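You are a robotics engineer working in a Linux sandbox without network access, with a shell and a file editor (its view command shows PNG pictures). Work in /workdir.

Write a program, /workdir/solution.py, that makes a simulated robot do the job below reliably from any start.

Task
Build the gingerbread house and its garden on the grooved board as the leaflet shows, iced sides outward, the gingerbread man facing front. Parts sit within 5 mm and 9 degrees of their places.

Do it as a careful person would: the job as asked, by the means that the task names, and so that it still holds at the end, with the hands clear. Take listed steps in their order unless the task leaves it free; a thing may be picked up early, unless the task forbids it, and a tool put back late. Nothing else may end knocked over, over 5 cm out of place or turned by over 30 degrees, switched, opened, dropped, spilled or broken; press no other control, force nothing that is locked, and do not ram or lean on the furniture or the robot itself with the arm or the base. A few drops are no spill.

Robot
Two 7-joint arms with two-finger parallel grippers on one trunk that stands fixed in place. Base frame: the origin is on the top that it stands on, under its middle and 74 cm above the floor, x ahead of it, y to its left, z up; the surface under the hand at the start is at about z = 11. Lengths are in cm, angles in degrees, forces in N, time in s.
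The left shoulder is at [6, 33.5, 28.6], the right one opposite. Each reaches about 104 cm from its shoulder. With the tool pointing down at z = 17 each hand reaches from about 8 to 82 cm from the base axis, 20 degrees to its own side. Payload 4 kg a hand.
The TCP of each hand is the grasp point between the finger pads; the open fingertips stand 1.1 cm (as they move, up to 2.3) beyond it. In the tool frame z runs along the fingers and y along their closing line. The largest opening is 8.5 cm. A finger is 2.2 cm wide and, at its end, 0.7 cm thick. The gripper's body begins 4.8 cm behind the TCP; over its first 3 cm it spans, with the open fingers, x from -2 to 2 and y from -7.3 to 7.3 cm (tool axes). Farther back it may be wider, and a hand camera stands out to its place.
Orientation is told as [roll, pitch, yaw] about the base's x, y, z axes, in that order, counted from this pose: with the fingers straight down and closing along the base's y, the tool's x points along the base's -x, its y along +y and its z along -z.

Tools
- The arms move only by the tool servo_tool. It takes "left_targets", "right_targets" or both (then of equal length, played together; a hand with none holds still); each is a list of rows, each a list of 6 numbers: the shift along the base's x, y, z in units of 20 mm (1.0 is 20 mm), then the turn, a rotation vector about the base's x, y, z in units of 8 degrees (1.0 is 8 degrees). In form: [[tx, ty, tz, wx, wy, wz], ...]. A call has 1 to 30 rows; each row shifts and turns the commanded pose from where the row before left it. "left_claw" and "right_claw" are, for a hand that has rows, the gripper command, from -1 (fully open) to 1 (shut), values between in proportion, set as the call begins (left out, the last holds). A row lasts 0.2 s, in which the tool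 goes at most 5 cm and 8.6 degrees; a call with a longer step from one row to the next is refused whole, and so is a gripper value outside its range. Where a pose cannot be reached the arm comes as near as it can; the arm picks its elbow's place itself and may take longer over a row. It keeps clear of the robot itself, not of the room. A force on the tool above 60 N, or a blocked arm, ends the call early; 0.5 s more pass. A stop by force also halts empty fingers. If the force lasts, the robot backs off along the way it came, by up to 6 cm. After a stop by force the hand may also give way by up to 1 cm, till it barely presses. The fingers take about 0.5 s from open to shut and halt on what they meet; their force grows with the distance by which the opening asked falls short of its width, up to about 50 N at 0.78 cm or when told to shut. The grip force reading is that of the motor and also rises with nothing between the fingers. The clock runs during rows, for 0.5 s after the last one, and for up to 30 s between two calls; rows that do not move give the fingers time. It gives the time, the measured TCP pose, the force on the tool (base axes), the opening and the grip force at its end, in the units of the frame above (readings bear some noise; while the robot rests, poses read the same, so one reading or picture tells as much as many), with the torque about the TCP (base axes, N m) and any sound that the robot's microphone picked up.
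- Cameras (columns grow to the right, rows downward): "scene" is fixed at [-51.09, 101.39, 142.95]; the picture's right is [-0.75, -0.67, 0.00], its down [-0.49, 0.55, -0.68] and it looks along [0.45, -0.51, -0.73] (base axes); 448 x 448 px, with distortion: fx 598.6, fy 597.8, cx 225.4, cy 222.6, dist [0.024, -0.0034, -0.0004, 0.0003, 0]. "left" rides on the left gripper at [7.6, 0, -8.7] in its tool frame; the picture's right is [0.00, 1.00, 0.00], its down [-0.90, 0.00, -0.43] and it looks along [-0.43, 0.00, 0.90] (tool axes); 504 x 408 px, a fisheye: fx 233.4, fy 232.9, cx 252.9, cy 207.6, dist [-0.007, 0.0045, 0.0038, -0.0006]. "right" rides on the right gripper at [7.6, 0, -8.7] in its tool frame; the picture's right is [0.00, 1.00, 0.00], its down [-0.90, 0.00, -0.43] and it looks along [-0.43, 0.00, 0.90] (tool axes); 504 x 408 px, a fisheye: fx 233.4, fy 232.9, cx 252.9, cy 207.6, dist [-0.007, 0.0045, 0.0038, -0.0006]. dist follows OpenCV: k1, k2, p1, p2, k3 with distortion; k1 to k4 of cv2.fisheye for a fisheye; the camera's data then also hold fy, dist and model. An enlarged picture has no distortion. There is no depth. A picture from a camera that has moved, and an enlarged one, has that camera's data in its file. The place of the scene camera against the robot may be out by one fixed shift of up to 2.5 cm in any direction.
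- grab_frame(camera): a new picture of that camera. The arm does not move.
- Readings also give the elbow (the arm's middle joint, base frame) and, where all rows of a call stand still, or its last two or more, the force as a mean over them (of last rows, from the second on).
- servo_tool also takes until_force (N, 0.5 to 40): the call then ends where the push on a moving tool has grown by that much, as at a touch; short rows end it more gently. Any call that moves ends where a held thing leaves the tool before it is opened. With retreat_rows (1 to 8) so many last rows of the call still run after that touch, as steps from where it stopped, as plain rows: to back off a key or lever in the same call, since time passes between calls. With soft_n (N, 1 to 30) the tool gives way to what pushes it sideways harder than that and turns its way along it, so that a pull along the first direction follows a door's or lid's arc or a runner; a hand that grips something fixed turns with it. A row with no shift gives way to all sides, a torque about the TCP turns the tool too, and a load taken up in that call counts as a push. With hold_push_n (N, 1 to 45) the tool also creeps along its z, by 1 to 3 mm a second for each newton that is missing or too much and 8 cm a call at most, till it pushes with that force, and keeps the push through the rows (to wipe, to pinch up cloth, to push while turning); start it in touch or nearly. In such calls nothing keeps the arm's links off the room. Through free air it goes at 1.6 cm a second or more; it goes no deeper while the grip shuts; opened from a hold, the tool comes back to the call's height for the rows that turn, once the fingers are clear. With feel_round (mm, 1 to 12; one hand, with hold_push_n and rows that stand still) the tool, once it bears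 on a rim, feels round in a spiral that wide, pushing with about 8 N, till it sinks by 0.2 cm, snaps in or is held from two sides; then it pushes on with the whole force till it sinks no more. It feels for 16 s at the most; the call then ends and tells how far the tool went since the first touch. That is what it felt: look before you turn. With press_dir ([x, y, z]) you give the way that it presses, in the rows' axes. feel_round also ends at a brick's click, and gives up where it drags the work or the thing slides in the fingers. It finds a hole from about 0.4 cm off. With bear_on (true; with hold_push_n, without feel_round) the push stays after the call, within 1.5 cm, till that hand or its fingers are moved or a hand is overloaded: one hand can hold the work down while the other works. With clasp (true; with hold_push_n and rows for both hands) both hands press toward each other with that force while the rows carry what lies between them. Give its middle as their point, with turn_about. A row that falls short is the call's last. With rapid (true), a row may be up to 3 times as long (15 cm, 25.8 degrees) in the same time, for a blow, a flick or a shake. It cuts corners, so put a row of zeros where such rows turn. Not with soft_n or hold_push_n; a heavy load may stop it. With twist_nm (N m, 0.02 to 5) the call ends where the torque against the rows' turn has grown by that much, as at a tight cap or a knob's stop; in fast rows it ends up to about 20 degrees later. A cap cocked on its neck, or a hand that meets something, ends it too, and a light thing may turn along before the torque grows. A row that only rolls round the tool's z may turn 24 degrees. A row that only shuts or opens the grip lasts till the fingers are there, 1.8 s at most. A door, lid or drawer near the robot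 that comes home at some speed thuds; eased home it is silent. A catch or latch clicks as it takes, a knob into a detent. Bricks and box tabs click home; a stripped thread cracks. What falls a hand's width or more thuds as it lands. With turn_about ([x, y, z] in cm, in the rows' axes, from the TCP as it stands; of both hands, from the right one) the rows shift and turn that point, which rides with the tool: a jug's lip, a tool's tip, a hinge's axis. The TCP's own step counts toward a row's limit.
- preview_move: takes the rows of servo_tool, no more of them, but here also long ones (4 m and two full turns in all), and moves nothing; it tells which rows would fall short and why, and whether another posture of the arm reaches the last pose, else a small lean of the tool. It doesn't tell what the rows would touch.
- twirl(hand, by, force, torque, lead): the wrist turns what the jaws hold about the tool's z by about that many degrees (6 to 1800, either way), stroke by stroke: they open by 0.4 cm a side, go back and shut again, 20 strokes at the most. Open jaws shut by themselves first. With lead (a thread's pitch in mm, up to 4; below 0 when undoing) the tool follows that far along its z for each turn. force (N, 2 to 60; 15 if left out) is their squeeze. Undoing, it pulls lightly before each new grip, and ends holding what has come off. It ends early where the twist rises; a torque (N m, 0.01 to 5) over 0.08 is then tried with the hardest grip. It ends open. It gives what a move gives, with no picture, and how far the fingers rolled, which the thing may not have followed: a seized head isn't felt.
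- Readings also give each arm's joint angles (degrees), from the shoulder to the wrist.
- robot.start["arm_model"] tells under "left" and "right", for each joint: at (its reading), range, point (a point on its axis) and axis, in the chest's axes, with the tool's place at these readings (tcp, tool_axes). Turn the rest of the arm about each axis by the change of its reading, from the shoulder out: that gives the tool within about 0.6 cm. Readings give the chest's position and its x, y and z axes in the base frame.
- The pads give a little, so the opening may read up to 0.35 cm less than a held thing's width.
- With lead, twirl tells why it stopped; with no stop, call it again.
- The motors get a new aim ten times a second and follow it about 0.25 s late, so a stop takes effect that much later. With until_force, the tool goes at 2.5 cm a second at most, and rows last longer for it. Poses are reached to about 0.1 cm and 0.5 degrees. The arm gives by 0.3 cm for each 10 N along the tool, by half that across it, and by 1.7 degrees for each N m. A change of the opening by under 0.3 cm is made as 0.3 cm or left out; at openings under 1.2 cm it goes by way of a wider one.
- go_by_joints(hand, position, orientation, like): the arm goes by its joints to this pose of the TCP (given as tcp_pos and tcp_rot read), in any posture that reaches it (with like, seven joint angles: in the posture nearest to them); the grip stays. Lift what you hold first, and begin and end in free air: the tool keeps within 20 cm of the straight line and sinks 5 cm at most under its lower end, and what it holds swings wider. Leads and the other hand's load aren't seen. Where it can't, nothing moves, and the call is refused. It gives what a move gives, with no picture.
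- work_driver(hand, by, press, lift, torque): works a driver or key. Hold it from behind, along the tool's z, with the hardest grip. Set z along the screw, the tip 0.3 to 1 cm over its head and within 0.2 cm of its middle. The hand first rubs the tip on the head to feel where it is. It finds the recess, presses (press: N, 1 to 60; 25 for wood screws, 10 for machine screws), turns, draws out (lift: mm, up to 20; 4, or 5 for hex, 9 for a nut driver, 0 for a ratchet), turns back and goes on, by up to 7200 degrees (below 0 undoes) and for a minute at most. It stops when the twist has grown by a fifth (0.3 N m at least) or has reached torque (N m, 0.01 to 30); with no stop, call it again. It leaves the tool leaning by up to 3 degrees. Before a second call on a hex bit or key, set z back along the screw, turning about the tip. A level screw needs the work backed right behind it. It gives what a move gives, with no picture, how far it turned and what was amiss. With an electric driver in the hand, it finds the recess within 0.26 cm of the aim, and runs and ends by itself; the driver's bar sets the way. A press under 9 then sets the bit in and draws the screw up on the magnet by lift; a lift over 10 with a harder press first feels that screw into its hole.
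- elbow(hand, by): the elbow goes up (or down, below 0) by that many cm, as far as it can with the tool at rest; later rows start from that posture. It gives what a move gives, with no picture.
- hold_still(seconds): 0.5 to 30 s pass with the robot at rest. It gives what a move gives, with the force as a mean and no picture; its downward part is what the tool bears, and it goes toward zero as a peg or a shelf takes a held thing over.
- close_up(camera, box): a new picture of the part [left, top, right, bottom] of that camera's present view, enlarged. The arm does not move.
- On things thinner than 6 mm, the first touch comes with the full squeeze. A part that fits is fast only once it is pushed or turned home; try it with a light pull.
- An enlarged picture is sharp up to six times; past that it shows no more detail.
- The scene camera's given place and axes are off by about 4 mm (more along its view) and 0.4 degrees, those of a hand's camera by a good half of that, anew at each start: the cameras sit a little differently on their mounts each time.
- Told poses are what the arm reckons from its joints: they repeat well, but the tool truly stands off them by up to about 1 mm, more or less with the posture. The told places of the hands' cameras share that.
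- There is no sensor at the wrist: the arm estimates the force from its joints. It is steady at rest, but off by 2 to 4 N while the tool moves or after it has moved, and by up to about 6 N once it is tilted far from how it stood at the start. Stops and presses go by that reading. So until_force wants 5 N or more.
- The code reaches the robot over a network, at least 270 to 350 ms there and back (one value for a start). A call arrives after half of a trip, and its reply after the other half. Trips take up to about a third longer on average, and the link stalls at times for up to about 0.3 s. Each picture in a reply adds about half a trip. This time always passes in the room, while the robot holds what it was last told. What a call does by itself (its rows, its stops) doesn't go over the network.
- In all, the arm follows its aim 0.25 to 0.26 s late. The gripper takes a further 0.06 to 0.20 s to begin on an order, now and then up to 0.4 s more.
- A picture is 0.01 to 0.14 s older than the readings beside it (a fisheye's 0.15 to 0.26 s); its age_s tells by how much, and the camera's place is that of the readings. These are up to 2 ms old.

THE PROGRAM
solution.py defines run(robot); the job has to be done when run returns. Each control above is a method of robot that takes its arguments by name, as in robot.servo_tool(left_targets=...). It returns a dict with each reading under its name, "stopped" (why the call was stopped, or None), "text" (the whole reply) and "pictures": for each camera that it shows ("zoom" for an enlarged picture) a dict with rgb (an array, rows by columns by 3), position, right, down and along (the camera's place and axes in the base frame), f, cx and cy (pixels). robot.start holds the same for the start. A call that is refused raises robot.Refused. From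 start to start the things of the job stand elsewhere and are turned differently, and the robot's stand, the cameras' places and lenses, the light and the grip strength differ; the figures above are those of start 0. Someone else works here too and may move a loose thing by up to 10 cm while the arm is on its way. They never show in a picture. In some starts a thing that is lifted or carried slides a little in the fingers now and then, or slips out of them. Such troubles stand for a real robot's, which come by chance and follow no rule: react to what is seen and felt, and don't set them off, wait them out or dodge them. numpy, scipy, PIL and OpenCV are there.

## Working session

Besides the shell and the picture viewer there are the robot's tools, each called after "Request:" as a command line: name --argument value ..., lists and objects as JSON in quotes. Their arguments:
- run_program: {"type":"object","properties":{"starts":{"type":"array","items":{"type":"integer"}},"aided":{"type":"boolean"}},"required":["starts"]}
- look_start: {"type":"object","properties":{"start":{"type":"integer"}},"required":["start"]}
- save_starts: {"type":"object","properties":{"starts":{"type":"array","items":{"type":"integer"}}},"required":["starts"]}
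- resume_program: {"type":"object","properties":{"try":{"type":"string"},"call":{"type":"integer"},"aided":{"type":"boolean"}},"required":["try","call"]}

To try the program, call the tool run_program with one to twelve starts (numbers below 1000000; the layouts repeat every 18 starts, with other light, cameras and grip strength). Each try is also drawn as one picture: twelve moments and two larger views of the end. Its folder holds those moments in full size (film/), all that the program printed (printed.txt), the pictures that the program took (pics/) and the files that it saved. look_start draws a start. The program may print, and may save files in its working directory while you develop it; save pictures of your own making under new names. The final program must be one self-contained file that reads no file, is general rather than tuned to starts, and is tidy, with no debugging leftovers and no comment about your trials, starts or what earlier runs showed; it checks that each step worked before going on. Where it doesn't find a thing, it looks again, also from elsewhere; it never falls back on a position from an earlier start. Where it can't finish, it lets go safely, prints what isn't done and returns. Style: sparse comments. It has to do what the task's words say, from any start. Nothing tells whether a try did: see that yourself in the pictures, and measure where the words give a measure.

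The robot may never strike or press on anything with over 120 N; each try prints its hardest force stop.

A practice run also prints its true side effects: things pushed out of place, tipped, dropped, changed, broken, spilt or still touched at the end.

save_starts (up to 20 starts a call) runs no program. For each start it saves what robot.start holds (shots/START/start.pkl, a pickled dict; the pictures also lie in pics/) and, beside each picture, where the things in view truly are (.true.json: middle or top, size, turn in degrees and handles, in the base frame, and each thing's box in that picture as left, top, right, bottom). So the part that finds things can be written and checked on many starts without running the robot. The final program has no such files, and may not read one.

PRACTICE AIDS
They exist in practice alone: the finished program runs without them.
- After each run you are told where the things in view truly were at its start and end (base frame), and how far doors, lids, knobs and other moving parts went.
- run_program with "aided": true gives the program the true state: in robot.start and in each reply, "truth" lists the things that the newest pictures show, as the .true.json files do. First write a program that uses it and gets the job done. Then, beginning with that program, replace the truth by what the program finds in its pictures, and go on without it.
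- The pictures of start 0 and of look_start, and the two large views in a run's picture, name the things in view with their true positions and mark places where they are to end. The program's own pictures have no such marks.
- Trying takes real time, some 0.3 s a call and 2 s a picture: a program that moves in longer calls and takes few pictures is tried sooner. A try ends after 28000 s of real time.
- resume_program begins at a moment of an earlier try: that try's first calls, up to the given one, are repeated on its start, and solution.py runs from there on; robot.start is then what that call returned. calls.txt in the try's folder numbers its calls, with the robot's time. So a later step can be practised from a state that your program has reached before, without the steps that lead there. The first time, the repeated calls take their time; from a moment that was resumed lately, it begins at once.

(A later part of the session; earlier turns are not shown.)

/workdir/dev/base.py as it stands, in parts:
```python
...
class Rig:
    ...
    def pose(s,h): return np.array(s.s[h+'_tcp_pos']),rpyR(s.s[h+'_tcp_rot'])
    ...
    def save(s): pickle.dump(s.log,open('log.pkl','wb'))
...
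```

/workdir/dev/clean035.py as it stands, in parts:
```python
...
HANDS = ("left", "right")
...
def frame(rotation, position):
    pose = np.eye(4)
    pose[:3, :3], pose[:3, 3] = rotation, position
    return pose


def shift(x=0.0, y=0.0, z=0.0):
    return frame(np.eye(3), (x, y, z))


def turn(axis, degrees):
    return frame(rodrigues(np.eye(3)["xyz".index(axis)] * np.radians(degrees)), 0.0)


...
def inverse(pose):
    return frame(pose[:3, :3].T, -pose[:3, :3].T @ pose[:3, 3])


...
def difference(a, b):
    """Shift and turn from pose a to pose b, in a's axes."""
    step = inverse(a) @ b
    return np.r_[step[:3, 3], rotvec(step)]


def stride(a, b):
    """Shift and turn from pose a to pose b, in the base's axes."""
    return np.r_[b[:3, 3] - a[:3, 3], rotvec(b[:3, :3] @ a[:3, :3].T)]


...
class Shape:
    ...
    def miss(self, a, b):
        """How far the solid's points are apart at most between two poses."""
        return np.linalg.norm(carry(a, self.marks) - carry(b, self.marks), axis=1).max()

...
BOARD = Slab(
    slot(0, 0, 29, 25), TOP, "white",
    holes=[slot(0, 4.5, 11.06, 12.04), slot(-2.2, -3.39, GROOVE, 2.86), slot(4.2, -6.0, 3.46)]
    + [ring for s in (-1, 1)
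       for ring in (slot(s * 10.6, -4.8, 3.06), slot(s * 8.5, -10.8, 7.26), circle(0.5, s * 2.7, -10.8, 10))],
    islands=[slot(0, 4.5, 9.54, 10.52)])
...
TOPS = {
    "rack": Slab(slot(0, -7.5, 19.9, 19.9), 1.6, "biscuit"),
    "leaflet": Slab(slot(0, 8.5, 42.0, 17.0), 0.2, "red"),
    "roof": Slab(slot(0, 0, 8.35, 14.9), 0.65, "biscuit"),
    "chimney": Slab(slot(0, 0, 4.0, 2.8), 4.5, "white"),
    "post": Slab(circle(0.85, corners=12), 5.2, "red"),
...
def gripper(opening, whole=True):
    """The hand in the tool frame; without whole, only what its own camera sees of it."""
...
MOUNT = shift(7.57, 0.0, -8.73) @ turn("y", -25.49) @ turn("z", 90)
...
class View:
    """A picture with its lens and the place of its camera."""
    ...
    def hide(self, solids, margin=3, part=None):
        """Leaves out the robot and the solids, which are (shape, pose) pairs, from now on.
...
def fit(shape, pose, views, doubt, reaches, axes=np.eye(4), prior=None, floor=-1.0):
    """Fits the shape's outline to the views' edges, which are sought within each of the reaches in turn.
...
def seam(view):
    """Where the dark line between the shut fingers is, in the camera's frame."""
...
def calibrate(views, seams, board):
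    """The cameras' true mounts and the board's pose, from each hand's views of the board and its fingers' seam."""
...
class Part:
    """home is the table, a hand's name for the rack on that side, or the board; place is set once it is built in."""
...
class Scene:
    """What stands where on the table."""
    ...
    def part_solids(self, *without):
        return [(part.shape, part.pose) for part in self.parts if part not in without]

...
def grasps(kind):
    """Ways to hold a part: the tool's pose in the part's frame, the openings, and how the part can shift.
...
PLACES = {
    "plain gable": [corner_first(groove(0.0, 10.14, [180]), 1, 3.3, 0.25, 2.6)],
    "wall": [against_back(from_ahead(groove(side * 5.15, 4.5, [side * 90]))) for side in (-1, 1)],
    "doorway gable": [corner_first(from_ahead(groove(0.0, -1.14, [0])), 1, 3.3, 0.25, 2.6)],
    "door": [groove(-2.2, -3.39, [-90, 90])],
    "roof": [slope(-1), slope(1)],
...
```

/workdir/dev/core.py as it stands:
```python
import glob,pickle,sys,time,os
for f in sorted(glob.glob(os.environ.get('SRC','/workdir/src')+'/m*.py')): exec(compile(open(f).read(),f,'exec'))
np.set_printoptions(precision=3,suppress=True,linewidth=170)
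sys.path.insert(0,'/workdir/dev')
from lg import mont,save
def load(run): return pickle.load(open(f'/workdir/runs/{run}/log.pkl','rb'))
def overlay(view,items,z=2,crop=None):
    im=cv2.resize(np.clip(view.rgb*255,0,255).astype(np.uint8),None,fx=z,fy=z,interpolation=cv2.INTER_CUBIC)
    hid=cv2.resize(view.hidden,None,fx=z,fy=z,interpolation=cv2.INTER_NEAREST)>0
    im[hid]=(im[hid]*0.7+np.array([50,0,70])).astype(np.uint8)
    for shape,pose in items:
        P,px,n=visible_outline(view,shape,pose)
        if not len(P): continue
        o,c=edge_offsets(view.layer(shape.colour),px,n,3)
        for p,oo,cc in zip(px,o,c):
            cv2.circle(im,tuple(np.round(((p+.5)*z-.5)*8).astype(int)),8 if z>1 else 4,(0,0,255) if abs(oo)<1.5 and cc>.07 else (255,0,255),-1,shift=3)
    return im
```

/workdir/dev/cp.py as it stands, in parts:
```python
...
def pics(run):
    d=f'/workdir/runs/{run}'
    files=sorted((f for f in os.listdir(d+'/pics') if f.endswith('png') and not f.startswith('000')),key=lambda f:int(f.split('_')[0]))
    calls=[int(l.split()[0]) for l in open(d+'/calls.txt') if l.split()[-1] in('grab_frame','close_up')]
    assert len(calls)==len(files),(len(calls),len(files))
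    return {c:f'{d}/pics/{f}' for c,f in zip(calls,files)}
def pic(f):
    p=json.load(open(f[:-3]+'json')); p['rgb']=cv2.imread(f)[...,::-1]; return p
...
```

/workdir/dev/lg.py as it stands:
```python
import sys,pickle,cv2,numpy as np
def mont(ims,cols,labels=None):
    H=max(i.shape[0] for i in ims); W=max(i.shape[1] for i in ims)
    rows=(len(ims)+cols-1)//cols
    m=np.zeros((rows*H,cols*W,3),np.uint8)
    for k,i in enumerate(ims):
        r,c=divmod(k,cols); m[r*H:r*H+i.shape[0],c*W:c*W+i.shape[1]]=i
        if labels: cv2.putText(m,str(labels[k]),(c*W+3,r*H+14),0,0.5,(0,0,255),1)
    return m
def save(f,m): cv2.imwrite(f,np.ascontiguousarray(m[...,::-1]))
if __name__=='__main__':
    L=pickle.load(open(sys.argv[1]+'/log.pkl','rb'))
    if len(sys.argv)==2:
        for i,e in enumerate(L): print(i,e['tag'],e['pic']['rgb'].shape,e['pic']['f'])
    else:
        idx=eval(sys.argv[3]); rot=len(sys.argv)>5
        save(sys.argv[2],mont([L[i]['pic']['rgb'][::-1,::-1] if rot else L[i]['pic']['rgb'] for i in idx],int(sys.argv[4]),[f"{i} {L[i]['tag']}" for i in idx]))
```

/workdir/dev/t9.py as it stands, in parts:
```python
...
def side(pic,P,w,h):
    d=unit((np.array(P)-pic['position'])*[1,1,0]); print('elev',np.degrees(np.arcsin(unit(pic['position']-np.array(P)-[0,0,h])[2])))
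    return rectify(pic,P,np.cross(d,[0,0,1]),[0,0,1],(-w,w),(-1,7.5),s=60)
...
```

View /workdir/dev/a.png

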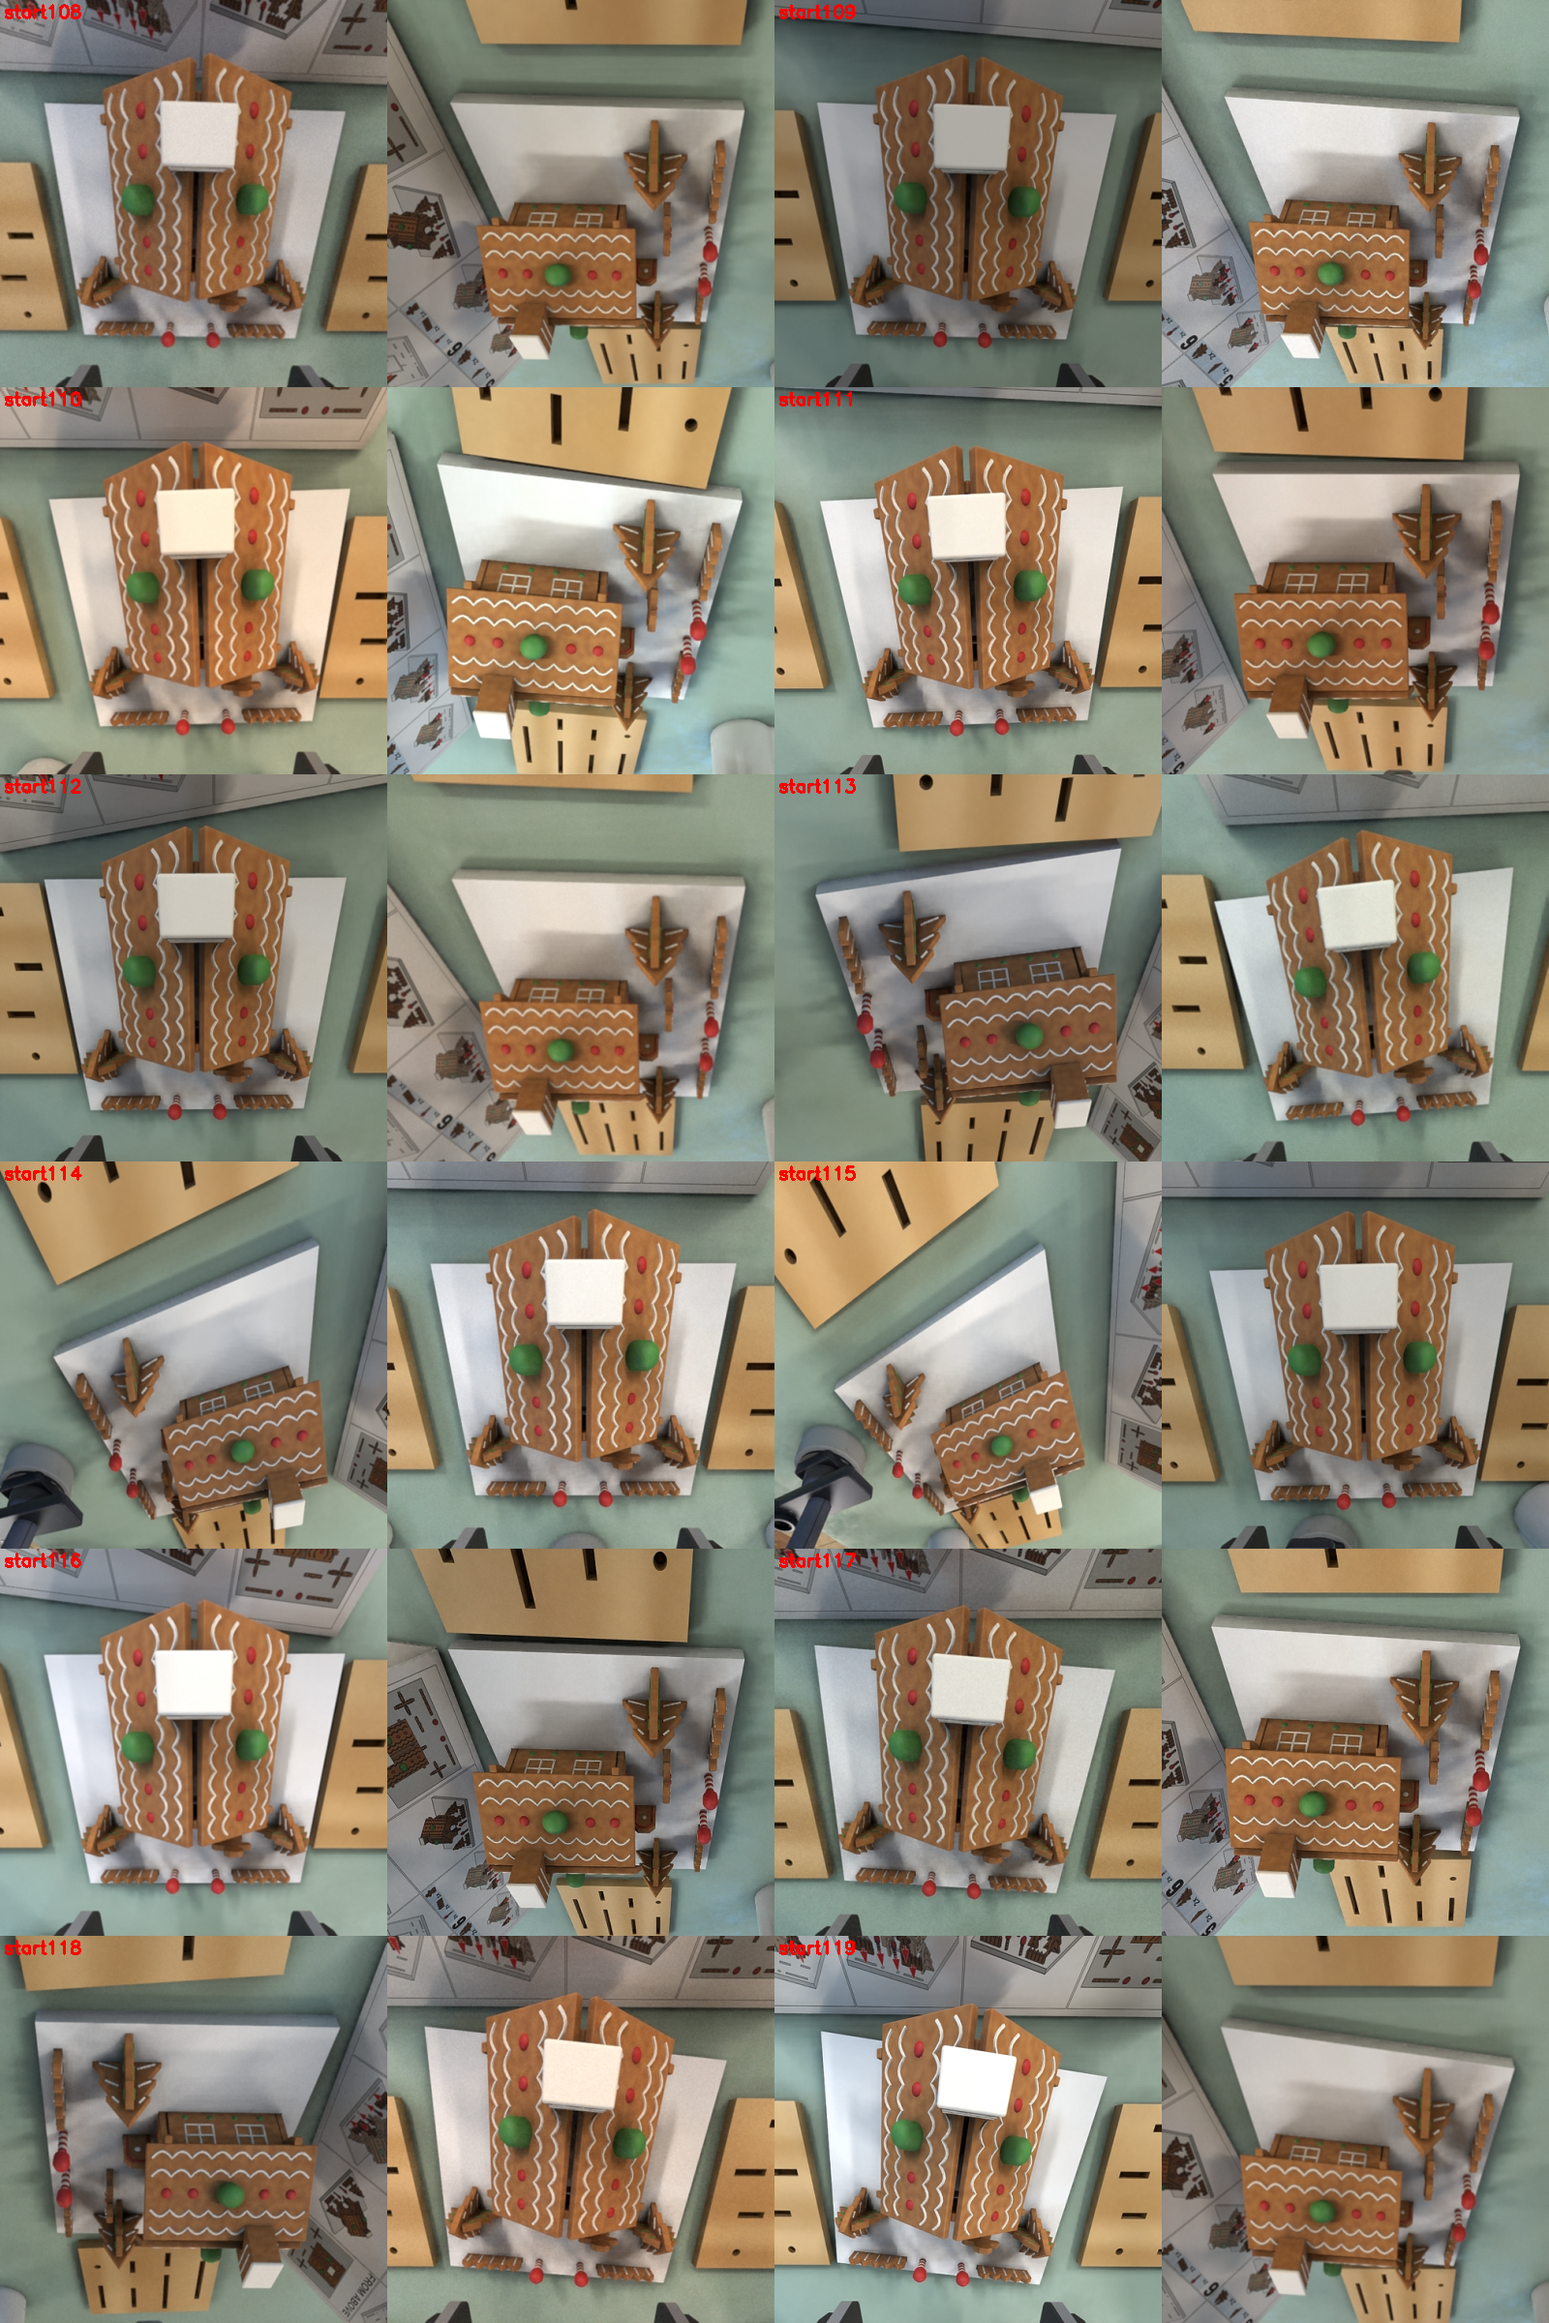

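```bash
cd /workdir; sed -n '170,240p' runs/035_start116/calls.txt | tr '\n' ';'; cat dev/cp.py; cat dev/lastz.py; ls runs/035_start117/pics | tail -6
```

```text
170 279.7 s close_up;171 285.2 s servo_tool;172 285.6 s grab_frame;173 287.9 s servo_tool;174 288.2 s grab_frame;175 290.4 s servo_tool;176 292.1 s servo_tool;177 293.9 s servo_tool;178 298.1 s servo_tool;179 298.4 s grab_frame;180 299.0 s close_up;181 299.5 s close_up;182 305.0 s servo_tool;183 305.4 s grab_frame;184 306.0 s close_up;185 307.9 s servo_tool;186 309.0 s elbow;187 313.1 s servo_tool;188 313.5 s grab_frame;189 314.0 s close_up;190 319.6 s servo_tool;191 320.0 s grab_frame;192 320.5 s close_up;193 322.5 s servo_tool;194 323.6 s elbow;195 327.7 s servo_tool;196 328.0 s grab_frame;197 328.6 s close_up;198 334.2 s servo_tool;199 334.5 s grab_frame;200 335.1 s close_up;201 337.0 s servo_tool;202 338.1 s elbow;203 342.2 s servo_tool;204 342.5 s grab_frame;205 343.1 s close_up;206 348.6 s servo_tool;207 348.9 s grab_frame;208 349.5 s close_up;209 351.4 s servo_tool;210 352.5 s elbow;211 356.6 s servo_tool;212 357.0 s grab_frame;213 357.5 s close_up;214 363.0 s servo_tool;215 363.4 s grab_frame;216 363.9 s close_up;217 365.8 s servo_tool;218 372.0 s servo_tool;219 373.7 s servo_tool;220 375.1 s servo_tool;221 377.0 s servo_tool;222 381.4 s servo_tool;223 381.7 s grab_frame;224 384.0 s servo_tool;225 384.3 s grab_frame;226 386.5 s servo_tool;227 388.0 s servo_tool;228 389.6 s servo_tool;229 393.6 s servo_tool;230 393.9 s grab_frame;231 394.5 s close_up;232 398.9 s servo_tool;233 399.3 s grab_frame;234 399.9 s close_up;235 402.2 s servo_tool;236 403.7 s servo_tool;237 405.5 s servo_tool;238 405.8 s grab_frame;239 406.4 s close_up;240 412.4 s servo_tool;import sys,os,json,cv2,numpy as np
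sys.path.insert(0,'/workdir/dev')
def pics(run):
    d=f'/workdir/runs/{run}'
    files=sorted((f for f in os.listdir(d+'/pics') if f.endswith('png') and not f.startswith('000')),key=lambda f:int(f.split('_')[0]))
    calls=[int(l.split()[0]) for l in open(d+'/calls.txt') if l.split()[-1] in('grab_frame','close_up')]
    assert len(calls)==len(files),(len(calls),len(files))
    return {c:f'{d}/pics/{f}' for c,f in zip(calls,files)}
def pic(f):
    p=json.load(open(f[:-3]+'json')); p['rgb']=cv2.imread(f)[...,::-1]; return p
if __name__=='__main__':
    P=pics(sys.argv[1]); t=[]
    for c in map(int,sys.argv[2:]):
        im=cv2.imread(P[c]); im=cv2.resize(im,(400,400*im.shape[0]//im.shape[1]),interpolation=cv2.INTER_AREA); im=np.pad(im,((0,400-im.shape[0]),(0,0),(0,0)))
        cv2.putText(im,str(c),(4,18),0,.6,(0,0,255),2); t.append(im)
    while len(t)%4: t.append(np.zeros_like(t[0]))
    cv2.imwrite('/workdir/dev/a.png',np.vstack([np.hstack(t[i:i+4]) for i in range(0,len(t),4)]))
import sys, glob, cv2, numpy as np
rows=[]
for r in sys.argv[2:]:
    fs=sorted(glob.glob(f'/workdir/runs/{r}/pics/*_zoom.png'))[-2:]
    ims=[cv2.resize(cv2.imread(f),(400,400),interpolation=cv2.INTER_AREA) for f in fs]
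    cv2.putText(ims[0],r[4:],(4,18),0,0.6,(0,0,255),2); rows.append(np.hstack(ims))
while len(rows)%2: rows.append(np.zeros_like(rows[0]))
cv2.imwrite(sys.argv[1],np.vstack([np.hstack(rows[i:i+2]) for i in range(0,len(rows),2)]))
492_zoom.json
492_zoom.png
494_zoom.json
494_zoom.png
495_zoom.json
495_zoom.png
```

```bash
cd /workdir; cat > dev/z11.py <<'E'
from core import *
import json
run=sys.argv[1]; board=shift(float(sys.argv[2]),float(sys.argv[3]))@turn('z',float(sys.argv[4])); ims=[]
allf=sorted(glob.glob(f'runs/{run}/pics/*_zoom.png'))
views=[]
for f in allf[-2:]:
    p=json.load(open(f[:-3]+'json')); p['rgb']=cv2.imread(f)[...,::-1]; views.append(View(p))
parts=[Part(k,board@pl.poses[0],'board') for k in PLACES for pl in PLACES[k]]
sc=Scene({}); sc.board=board; sc.parts=parts
for v in views:
    v.hide(sc.part_solids()); s=fit(BOARD,board,[v],[.3,.3,.3,.6,.6,.6],[.8,.5,.3,.15]); print('reg',s.found,s.expected,difference(board,s.pose).round(3)); v.pose=board@inverse(s.pose)@v.pose
    ims.append(cv2.resize(overlay(v,[(BOARD,board)]+[(p.shape,p.pose) for p in parts if p.kind in('roof','chimney')],2),(900,900)))
for p in parts:
    if p.kind in('roof','chimney'):
      for name,vs in (('both',views),('first',views[:1]),('second',views[1:])):
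        for reach in ([.8,.5,.3,.15],[.3,.2,.15]):
            shape,hiding=(TOPS[p.kind],[]) if p.kind=='chimney' else (p.shape,sc.part_solids(p))
            s=fit(shape,p.pose,[v.hide(hiding,part=p) for v in vs],[.3,.3,.3,3,3,3],reach,shift(*p.shape.middle)); m=shift(*p.shape.middle); d=stride(p.pose@m,s.pose@m)
            print(p.kind,name,reach[0],f'{s.found}/{s.expected}',(board[:3,:3].T@d[:3]).round(2))
save('dev/a.png',np.hstack(ims))
E
python3 dev/z11.py 035_start117 37.5 11.2 -94
```

```text
reg 149 149 [ 0.056  0.007  0.055 -0.    -0.001  0.002]
reg 108 154 [ 0.593  0.048  0.624 -0.     0.002  0.002]
roof both 0.8 127/168 [0.1  0.03 0.1 ]
roof both 0.3 125/167 [0.09 0.02 0.11]
roof first 0.8 125/134 [0.1  0.03 0.11]
roof first 0.3 125/133 [0.09 0.02 0.11]
roof second 0.8 38/53 [-0.18  0.01  0.32]
roof second 0.3 2/41 [0.   0.11 0.08]
roof both 0.8 126/162 [-0.16 -0.21  0.57]
roof both 0.3 109/162 [-0.11 -0.02  0.16]
roof first 0.8 104/117 [-0.09  0.05  0.01]
roof first 0.3 103/115 [-0.09  0.05  0.01]
roof second 0.8 44/45 [-0.42 -0.09  0.29]
roof second 0.3 36/46 [-0.06 -0.05 -0.08]
chimney both 0.8 47/60 [-0.17 -0.22  0.38]
chimney both 0.3 45/60 [-0.04 -0.1  -0.08]
chimney first 0.8 21/30 [-0.02 -0.11 -0.05]
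chimney first 0.3 27/30 [ 0.01 -0.09 -0.24]
chimney second 0.8 28/30 [-0.28 -0.24  0.32]
chimney second 0.3 17/30 [-0.   -0.06 -0.01]
```

View /workdir/dev/a.png

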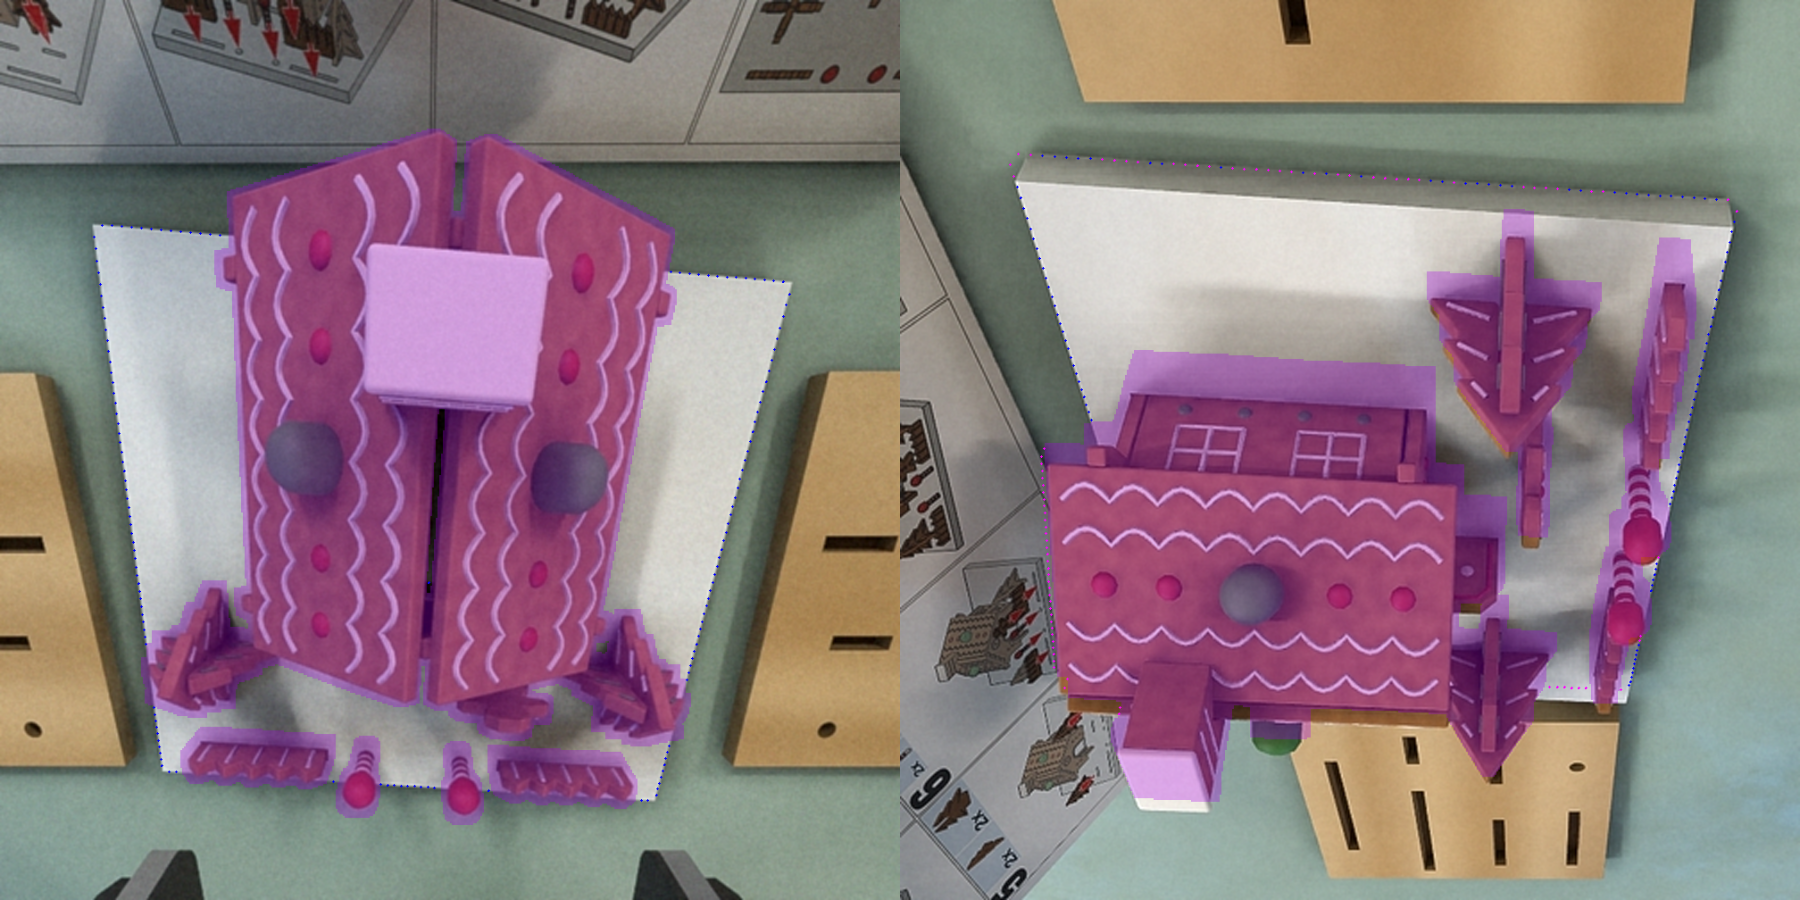

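```bash
cd /workdir; python3 dev/cp.py 035_start116 174 179 181 183 184 188 189 191 192 215 216 223 230 231 233 234
```

```text
(no output)
```

View /workdir/dev/a.png

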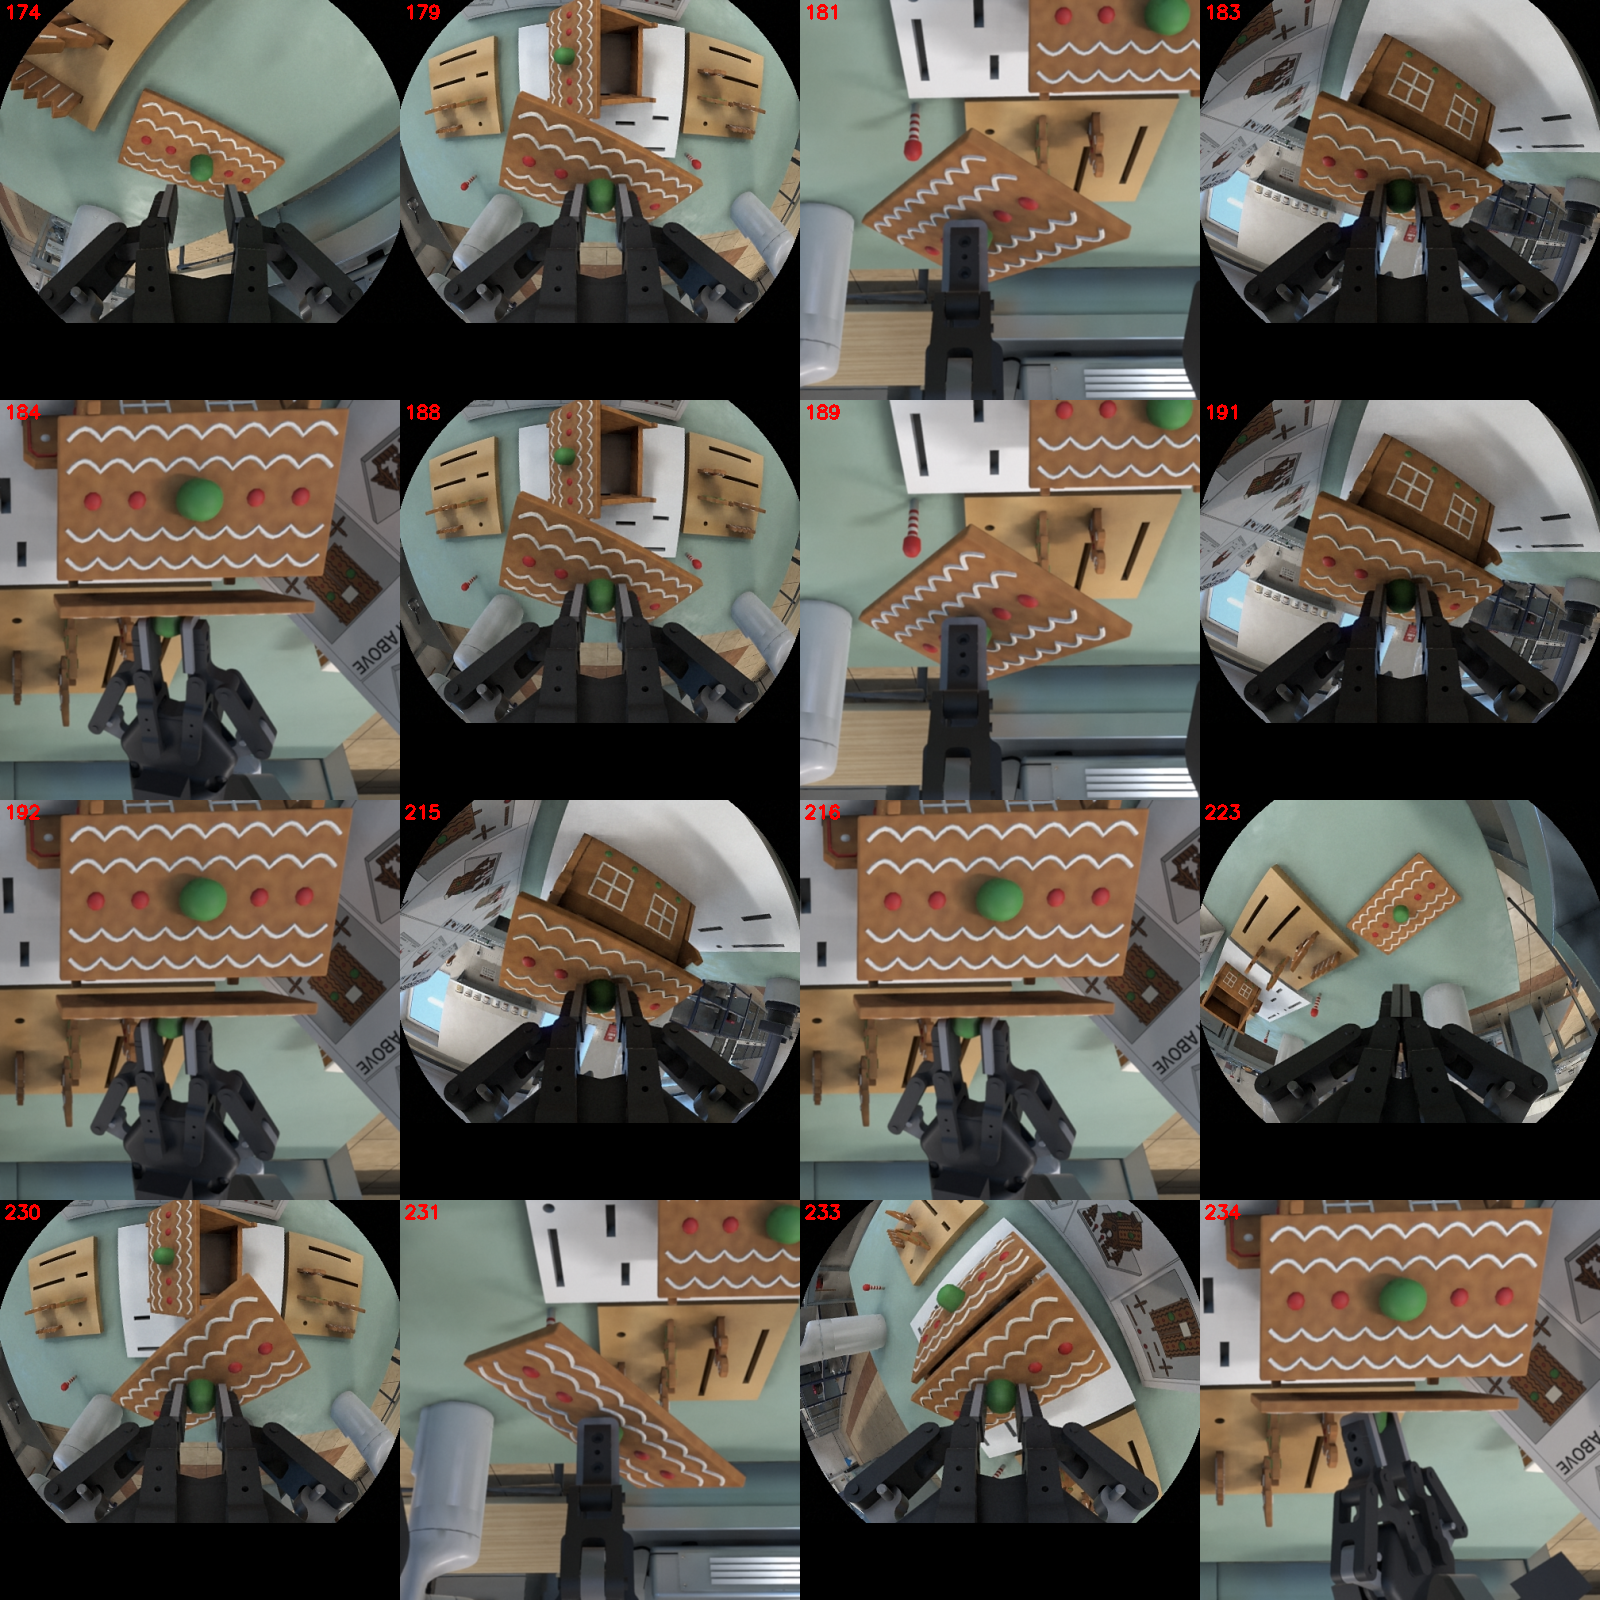

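```bash
cd /workdir; ls -t dev/*.py | head -30; for f in dev/z1.py dev/z2.py dev/z3.py; do echo "## $f"; cat $f 2>/dev/null | head -50; done
```

```text
dev/z11.py
dev/clean035.py
dev/z10.py
dev/z9.py
dev/z7.py
dev/z8.py
dev/u6.py
dev/drop2.py
dev/z5.py
dev/z4.py
dev/drop.py
dev/z3.py
dev/wrap.py
dev/z2.py
dev/z1.py
dev/cp.py
dev/wl.py
dev/fin.py
dev/lastz.py
dev/ends.py
dev/clean027.py
dev/clean.py
dev/u22.py
dev/u21.py
dev/u20.py
dev/s17.py
dev/s16.py
dev/s15.py
dev/s14.py
dev/s13.py
## dev/z1.py
from core import *
from cp import pics,pic
P=pics('028_start3026'); d=load('031_start3026'); sn=d['snaps'][6]; board=sn['board']; print(sn['kind'],sum(p[3] is not None for p in sn['parts']))
parts=[Part(k,p,h) for k,p,h,_ in sn['parts']]
part=[q for q,p in zip(parts,sn['parts']) if q.kind=='roof' and p[3] is None][0]
others=[(q.shape,q.pose) for q in parts if q is not part]
def watch(a,b,held):
    own=View(pic(P[a]),sn['mounts']['right']); side=View(pic(P[b]),sn['mounts']['left'])
    own.own=[(gripper(2.1,False),own.tool),(gripper(8.5),side.tool)]; side.own=[(gripper(2.1),own.tool),(gripper(8.5,False),side.tool)]
    part.pose=own.tool@held
    own.hide(others+[(part.shape,part.pose)]); s=fit(BOARD,board,[own],[.15,.15,.15,.25,.25,.25],[.5,.3,.15]); e=board@inverse(s.pose) if s.found>25 and s.share>.5 else np.eye(4)
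    own.pose=e@own.pose; side.pose=E@side.pose
    for v in(own,side): v.hide(others,part=part)
    return [own,side],e@own.tool
v=View(pic(P[181]),sn['mounts']['left']); v.hide(others); s=fit(BOARD,board,[v],[.15,.15,.15,.25,.25,.25],[.5,.3,.15]); E=board@inverse(s.pose); print(s.found,s.expected)
ims=[];names=[]
for a,b,c,e in((180,182,184,185),(189,190,192,193),(231,232,234,235),(255,256,258,259)):
    best=None
    for g in grasps('roof'):
        if abs(g.pose[1,0])<.9: continue
        views,tool=watch(a,b,inverse(g.pose)); s=fit(part.shape,tool@inverse(g.pose),views,g.play*[1,1,1,1,3,1],[.25,.17,.12],g.pose)
        if best is None or merit(s)>merit(best[0]): best=(s,g,inverse(tool)@s.pose)
    s,g,held=best; print('show',s.found,s.expected,g.pose[:3,2],difference(inverse(g.pose),held))
    views,tool=watch(c,e,held)
    seen=fit(part.shape,tool@held,views,np.minimum(g.play,[.12,.08,.12,.5,.5,.5]),[.4,.25,.15,.1],frame(g.pose[:3,:3],part.shape.middle))
    loose=fit(part.shape,tool@held,views,g.play,[.6,.35,.2,.12],g.pose)
    print(' hover',seen.found,seen.expected,loose.found,loose.expected,part.shape.miss(loose.pose,seen.pose),difference(tool@held,seen.pose))
    for v in views: ims.append(cv2.resize(overlay(v,[(part.shape,seen.pose)],2),(700,700))); names.append(str(c))
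save('dev/a.png',mont(ims[:4],2,names[:4]))
## dev/z2.py
from core import *
from cp import pics,pic
P=pics('032_start7'); d=load('032_start7'); sn=d['snaps'][0]
t=[]
for c,h in ((54,'left'),(55,'right'),(56,'left'),(57,'right')):
    v=View(pic(P[c]),sn['mounts'][h]); print(c,P[c][-16:],v.pose[:3,3])
    xs,ys=np.arange(24,14,-.02),np.arange(-7,-14,-.02)
    g=np.stack(np.meshgrid(xs,ys,2.5,indexing='ij'),-1)[:,:,0]
    im=(sample(v.rgb,v.project(g))*255).astype(np.uint8)[...,::-1].copy()
    for sgn in (1,):
        pose=shift(19.1-3.5,-10.3,2.15)@turn('z',-88)@turn('x',-90)
        ring=carry(pose,SHAPES['man'].prisms[0][0]); px=np.c_[(-7-ring[:,1])/.02,(24-ring[:,0])/.02]
        cv2.polylines(im,[px.astype(np.int32)],True,(255,0,0),1)
    t.append(im)
cv2.imwrite('dev/a.png',np.hstack(t))
## dev/z3.py
from core import *
from cp import pics,pic
P=pics('032_start7'); d=load('032_start7'); sn=d['snaps'][0]
arms={h:Arm(h,d['start']) for h in HANDS}; sc=Scene(arms); sc.board,sc.leaflet,sc.racks=sn['board'],sn['leaflet'],sn['racks']
sc.parts=[Part(k,p,h) for k,p,h,_ in sn['parts'] if k!='man']; pl=Planner(arms,sc)
def report(*a):
    if a[0]=='fallen': s=a[3]; print(a[1],s and (s.found,s.expected,carry(s.pose,SHAPES[a[1]].middle),s.pose[:3,2],[sample(v.layer('red'), v.project(carry(s.pose, [BUTTONS]))).min() for v in a[2]]))
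import core; core.report=report; Scene.find_fallen.__globals__['report']=report
def V(c,h):
    v=View(pic(P[c]),sn['mounts'][h]); v.own=[(gripper(0.0,False),v.tool)]; return v
for vs in ([(28,'right')],[(54,'left'),(55,'right')]):
    for kind in ('man','door','post','fence','chimney'):
        t=time.time(); f=sc.find_fallen(kind,[V(*x) for x in vs],sc.table()); print('  ',len(f),round(time.time()-t,1))
        if f: keep=f[0] if kind=='man' else keep; sc.parts.remove(f[0])
sc.parts.append(keep); print(keep.pose)
T={h:ready(h) for h in HANDS}; q={h:arms[h].toward(arms[h].posture(T[h]),T[h]) for h in HANDS}
t=time.time(); print(pl.plan('man',q,pl.destinations),time.time()-t)
for g in pinches('man'):
    tool=keep.pose@g.pose; p=Plan('right',keep,g,None,None); print(tool[:3,2],tool[:3,3],round(pl.pick_room(p),2),[round(pl.strain(h,tool),1) for h in HANDS])
r=pl.plan('man',q,pl.asides); print(r and (r[0].hand,r[0].grasp.pose[:3,2],r[0].target),time.time()-t)
```

```bash
cd /workdir; sed -n 1,17p runs/035_start116/calls.txt | tr '\n' ';'; cat > dev/z12.py <<'E'
from core import *
from cp import pics,pic
P=pics('035_start116'); d=load('034_start8'); sn=next(s for s in d['snaps'] if sum(p[0]=='roof' and p[3] is not None for p in s['parts'])==1 ); board=sn['board']
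# calibrate from this try's survey pictures
cs=sorted(P)[:8]; vs=[View(pic(P[c])) for c in cs]
views={'left':vs[0:6:2],'right':vs[1:6:2]}
for h in HANDS:
    for v in views[h]: v.own=[(gripper(0.0,False),v.tool)]; v.hide([])
mounts,board=calibrate(views,[seam(vs[6]),seam(vs[7])],board)
print({h:difference(MOUNT,mounts[h]).round(3) for h in HANDS})
fix=board@inverse(sn['board'])
parts=[Part(k,(fix@p if i is not None else p),h) for k,p,h,i in sn['parts']]
part=[q for q,p in zip(parts,sn['parts']) if q.kind=='roof' and p[3] is None][0]
others=[(q.shape,q.pose) for q in parts if q is not part]
def watch(a,b,held):
    own=View(pic(P[a]),mounts['right']); side=View(pic(P[b]),mounts['left'])
    own.own=[(gripper(2.1,False),own.tool),(gripper(8.5),side.tool)]; side.own=[(gripper(2.1),own.tool),(gripper(8.5,False),side.tool)]
    part.pose=own.tool@held
    own.hide(others+[(part.shape,part.pose)]); s=fit(BOARD,board,[own],[.15,.15,.15,.25,.25,.25],[.5,.3,.15]); e=board@inverse(s.pose) if s.found>25 and s.share>.5 else np.eye(4)
    own.pose=e@own.pose; side.pose=E@side.pose; watch.reg=(s.found,s.expected,difference(board,s.pose).round(3))
    for v in(own,side): v.hide(others,part=part)
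    return [own,side],e@own.tool
v=View(pic(P[180]),mounts['left']); v.hide(others); s=fit(BOARD,board,[v],[.15,.15,.15,.25,.25,.25],[.5,.3,.15]); E=board@inverse(s.pose); print(s.found,s.expected,difference(board,s.pose).round(3))
ims=[];names=[]
for a,b,c,e in((179,181,183,184),(188,189,191,192),(212,213,215,216)):
    best=None
    for g in grasps('roof'):
        if abs(g.pose[1,0])>.6 and abs(g.pose[1,1])>.6: continue
        if best and g is not G: continue
        views,tool=watch(a,b,inverse(g.pose)) if 0 else (None,None)
        own=View(pic(P[c]),mounts['right'])
        m=min(part.shape.miss(own.tool@inverse(g.pose),shift(*board[:3,:3]@[.3,0,1.3])@board@p) for p in PLACES['roof'][1].poses)
        if a==179 and (best is None or True):
            if 'bm' not in globals() or m<bm: bm,G=m,g
    g=G
    views,tool=watch(a,b,inverse(g.pose)); prior=tool@inverse(g.pose)
    fits=[fit(part.shape,prior,views,g.play*[1,1,1,1,3,1],[.9,.6,.35,.25,.17,.12][f:],g.pose,prior) for f in (3,0)]
    s=max(fits,key=merit); held=inverse(tool)@s.pose
    print('show',[(f.found,f.expected) for f in fits],g.pose[:3,2].round(2),difference(inverse(g.pose),held).round(3),watch.reg)
    if a==179:
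        for v in views: ims.append(cv2.resize(overlay(v,[(part.shape,s.pose)],2),(800,800))); names.append(str(a))
    views,tool=watch(c,e,held)
    seen=fit(part.shape,tool@held,views,np.minimum(g.play,[.12,.08,.12,.5,.5,.5]),[.4,.25,.15,.1],frame(g.pose[:3,:3],part.shape.middle))
    loose=fit(part.shape,tool@held,views,g.play,[.6,.35,.2,.12],g.pose)
    print(' hover',seen.found,seen.expected,loose.found,loose.expected,round(part.shape.miss(loose.pose,seen.pose),2),difference(tool@held,seen.pose).round(3),difference(tool@held,loose.pose).round(3),watch.reg)
    for v in views: ims.append(cv2.resize(overlay(v,[(part.shape,seen.pose)],2),(800,800))); names.append(str(c))
save('dev/a.png',mont(ims[:4],2,names[:4]))
E
python3 dev/z12.py
```

```text
1 1.6 s servo_tool;2 10.9 s go_by_joints;3 20.2 s go_by_joints;4 22.1 s servo_tool;5 22.5 s grab_frame;6 23.0 s grab_frame;7 27.4 s servo_tool;8 27.8 s grab_frame;9 28.3 s grab_frame;10 34.3 s servo_tool;11 34.6 s grab_frame;12 35.1 s grab_frame;13 35.7 s close_up;14 36.2 s close_up;15 41.1 s servo_tool;16 41.4 s grab_frame;17 43.1 s servo_tool;{'left': array([-0.058,  0.193,  0.257,  0.   ,  0.004, -0.004]), 'right': array([-0.069, -0.006, -0.167,  0.004,  0.002, -0.003])}
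388 388 [-0.007 -0.058 -0.017  0.    -0.     0.002]
show [(225, 286), (221, 288)] [-0.3  -0.17 -0.94] [ 0.158 -0.035  0.021  0.002 -0.051 -0.003] (175, 175, array([ 0.056, -0.003,  0.049,  0.001, -0.001, -0.   ]))
 hover 128 253 183 247 0.51 [-0.014 -0.001  0.003  0.004 -0.002 -0.001] [-0.172 -0.057  0.198  0.004  0.046  0.017] (186, 186, array([ 0.057,  0.063,  0.126,  0.   , -0.003, -0.003]))
show [(228, 286), (230, 288)] [-0.3  -0.17 -0.94] [ 0.136 -0.043  0.019  0.004 -0.047 -0.003] (175, 175, array([ 0.067,  0.018,  0.044,  0.   , -0.001, -0.001]))
 hover 124 253 182 248 0.5 [ 0.01   0.004  0.011  0.002 -0.004 -0.002] [-0.157 -0.049  0.192  0.002  0.042  0.016] (186, 186, array([ 0.034,  0.064,  0.159, -0.   , -0.003, -0.003]))
show [(228, 289), (221, 290)] [-0.3  -0.17 -0.94] [ 0.14  -0.045  0.025  0.005 -0.052 -0.002] (174, 174, array([ 0.089, -0.02 ,  0.053,  0.001, -0.001, -0.   ]))
 hover 129 255 183 248 0.51 [ 0.002  0.004  0.003  0.002 -0.003 -0.002] [-0.161 -0.052  0.194  0.002  0.045  0.016] (188, 188, array([ 0.015,  0.071,  0.152, -0.   , -0.002, -0.003]))
```

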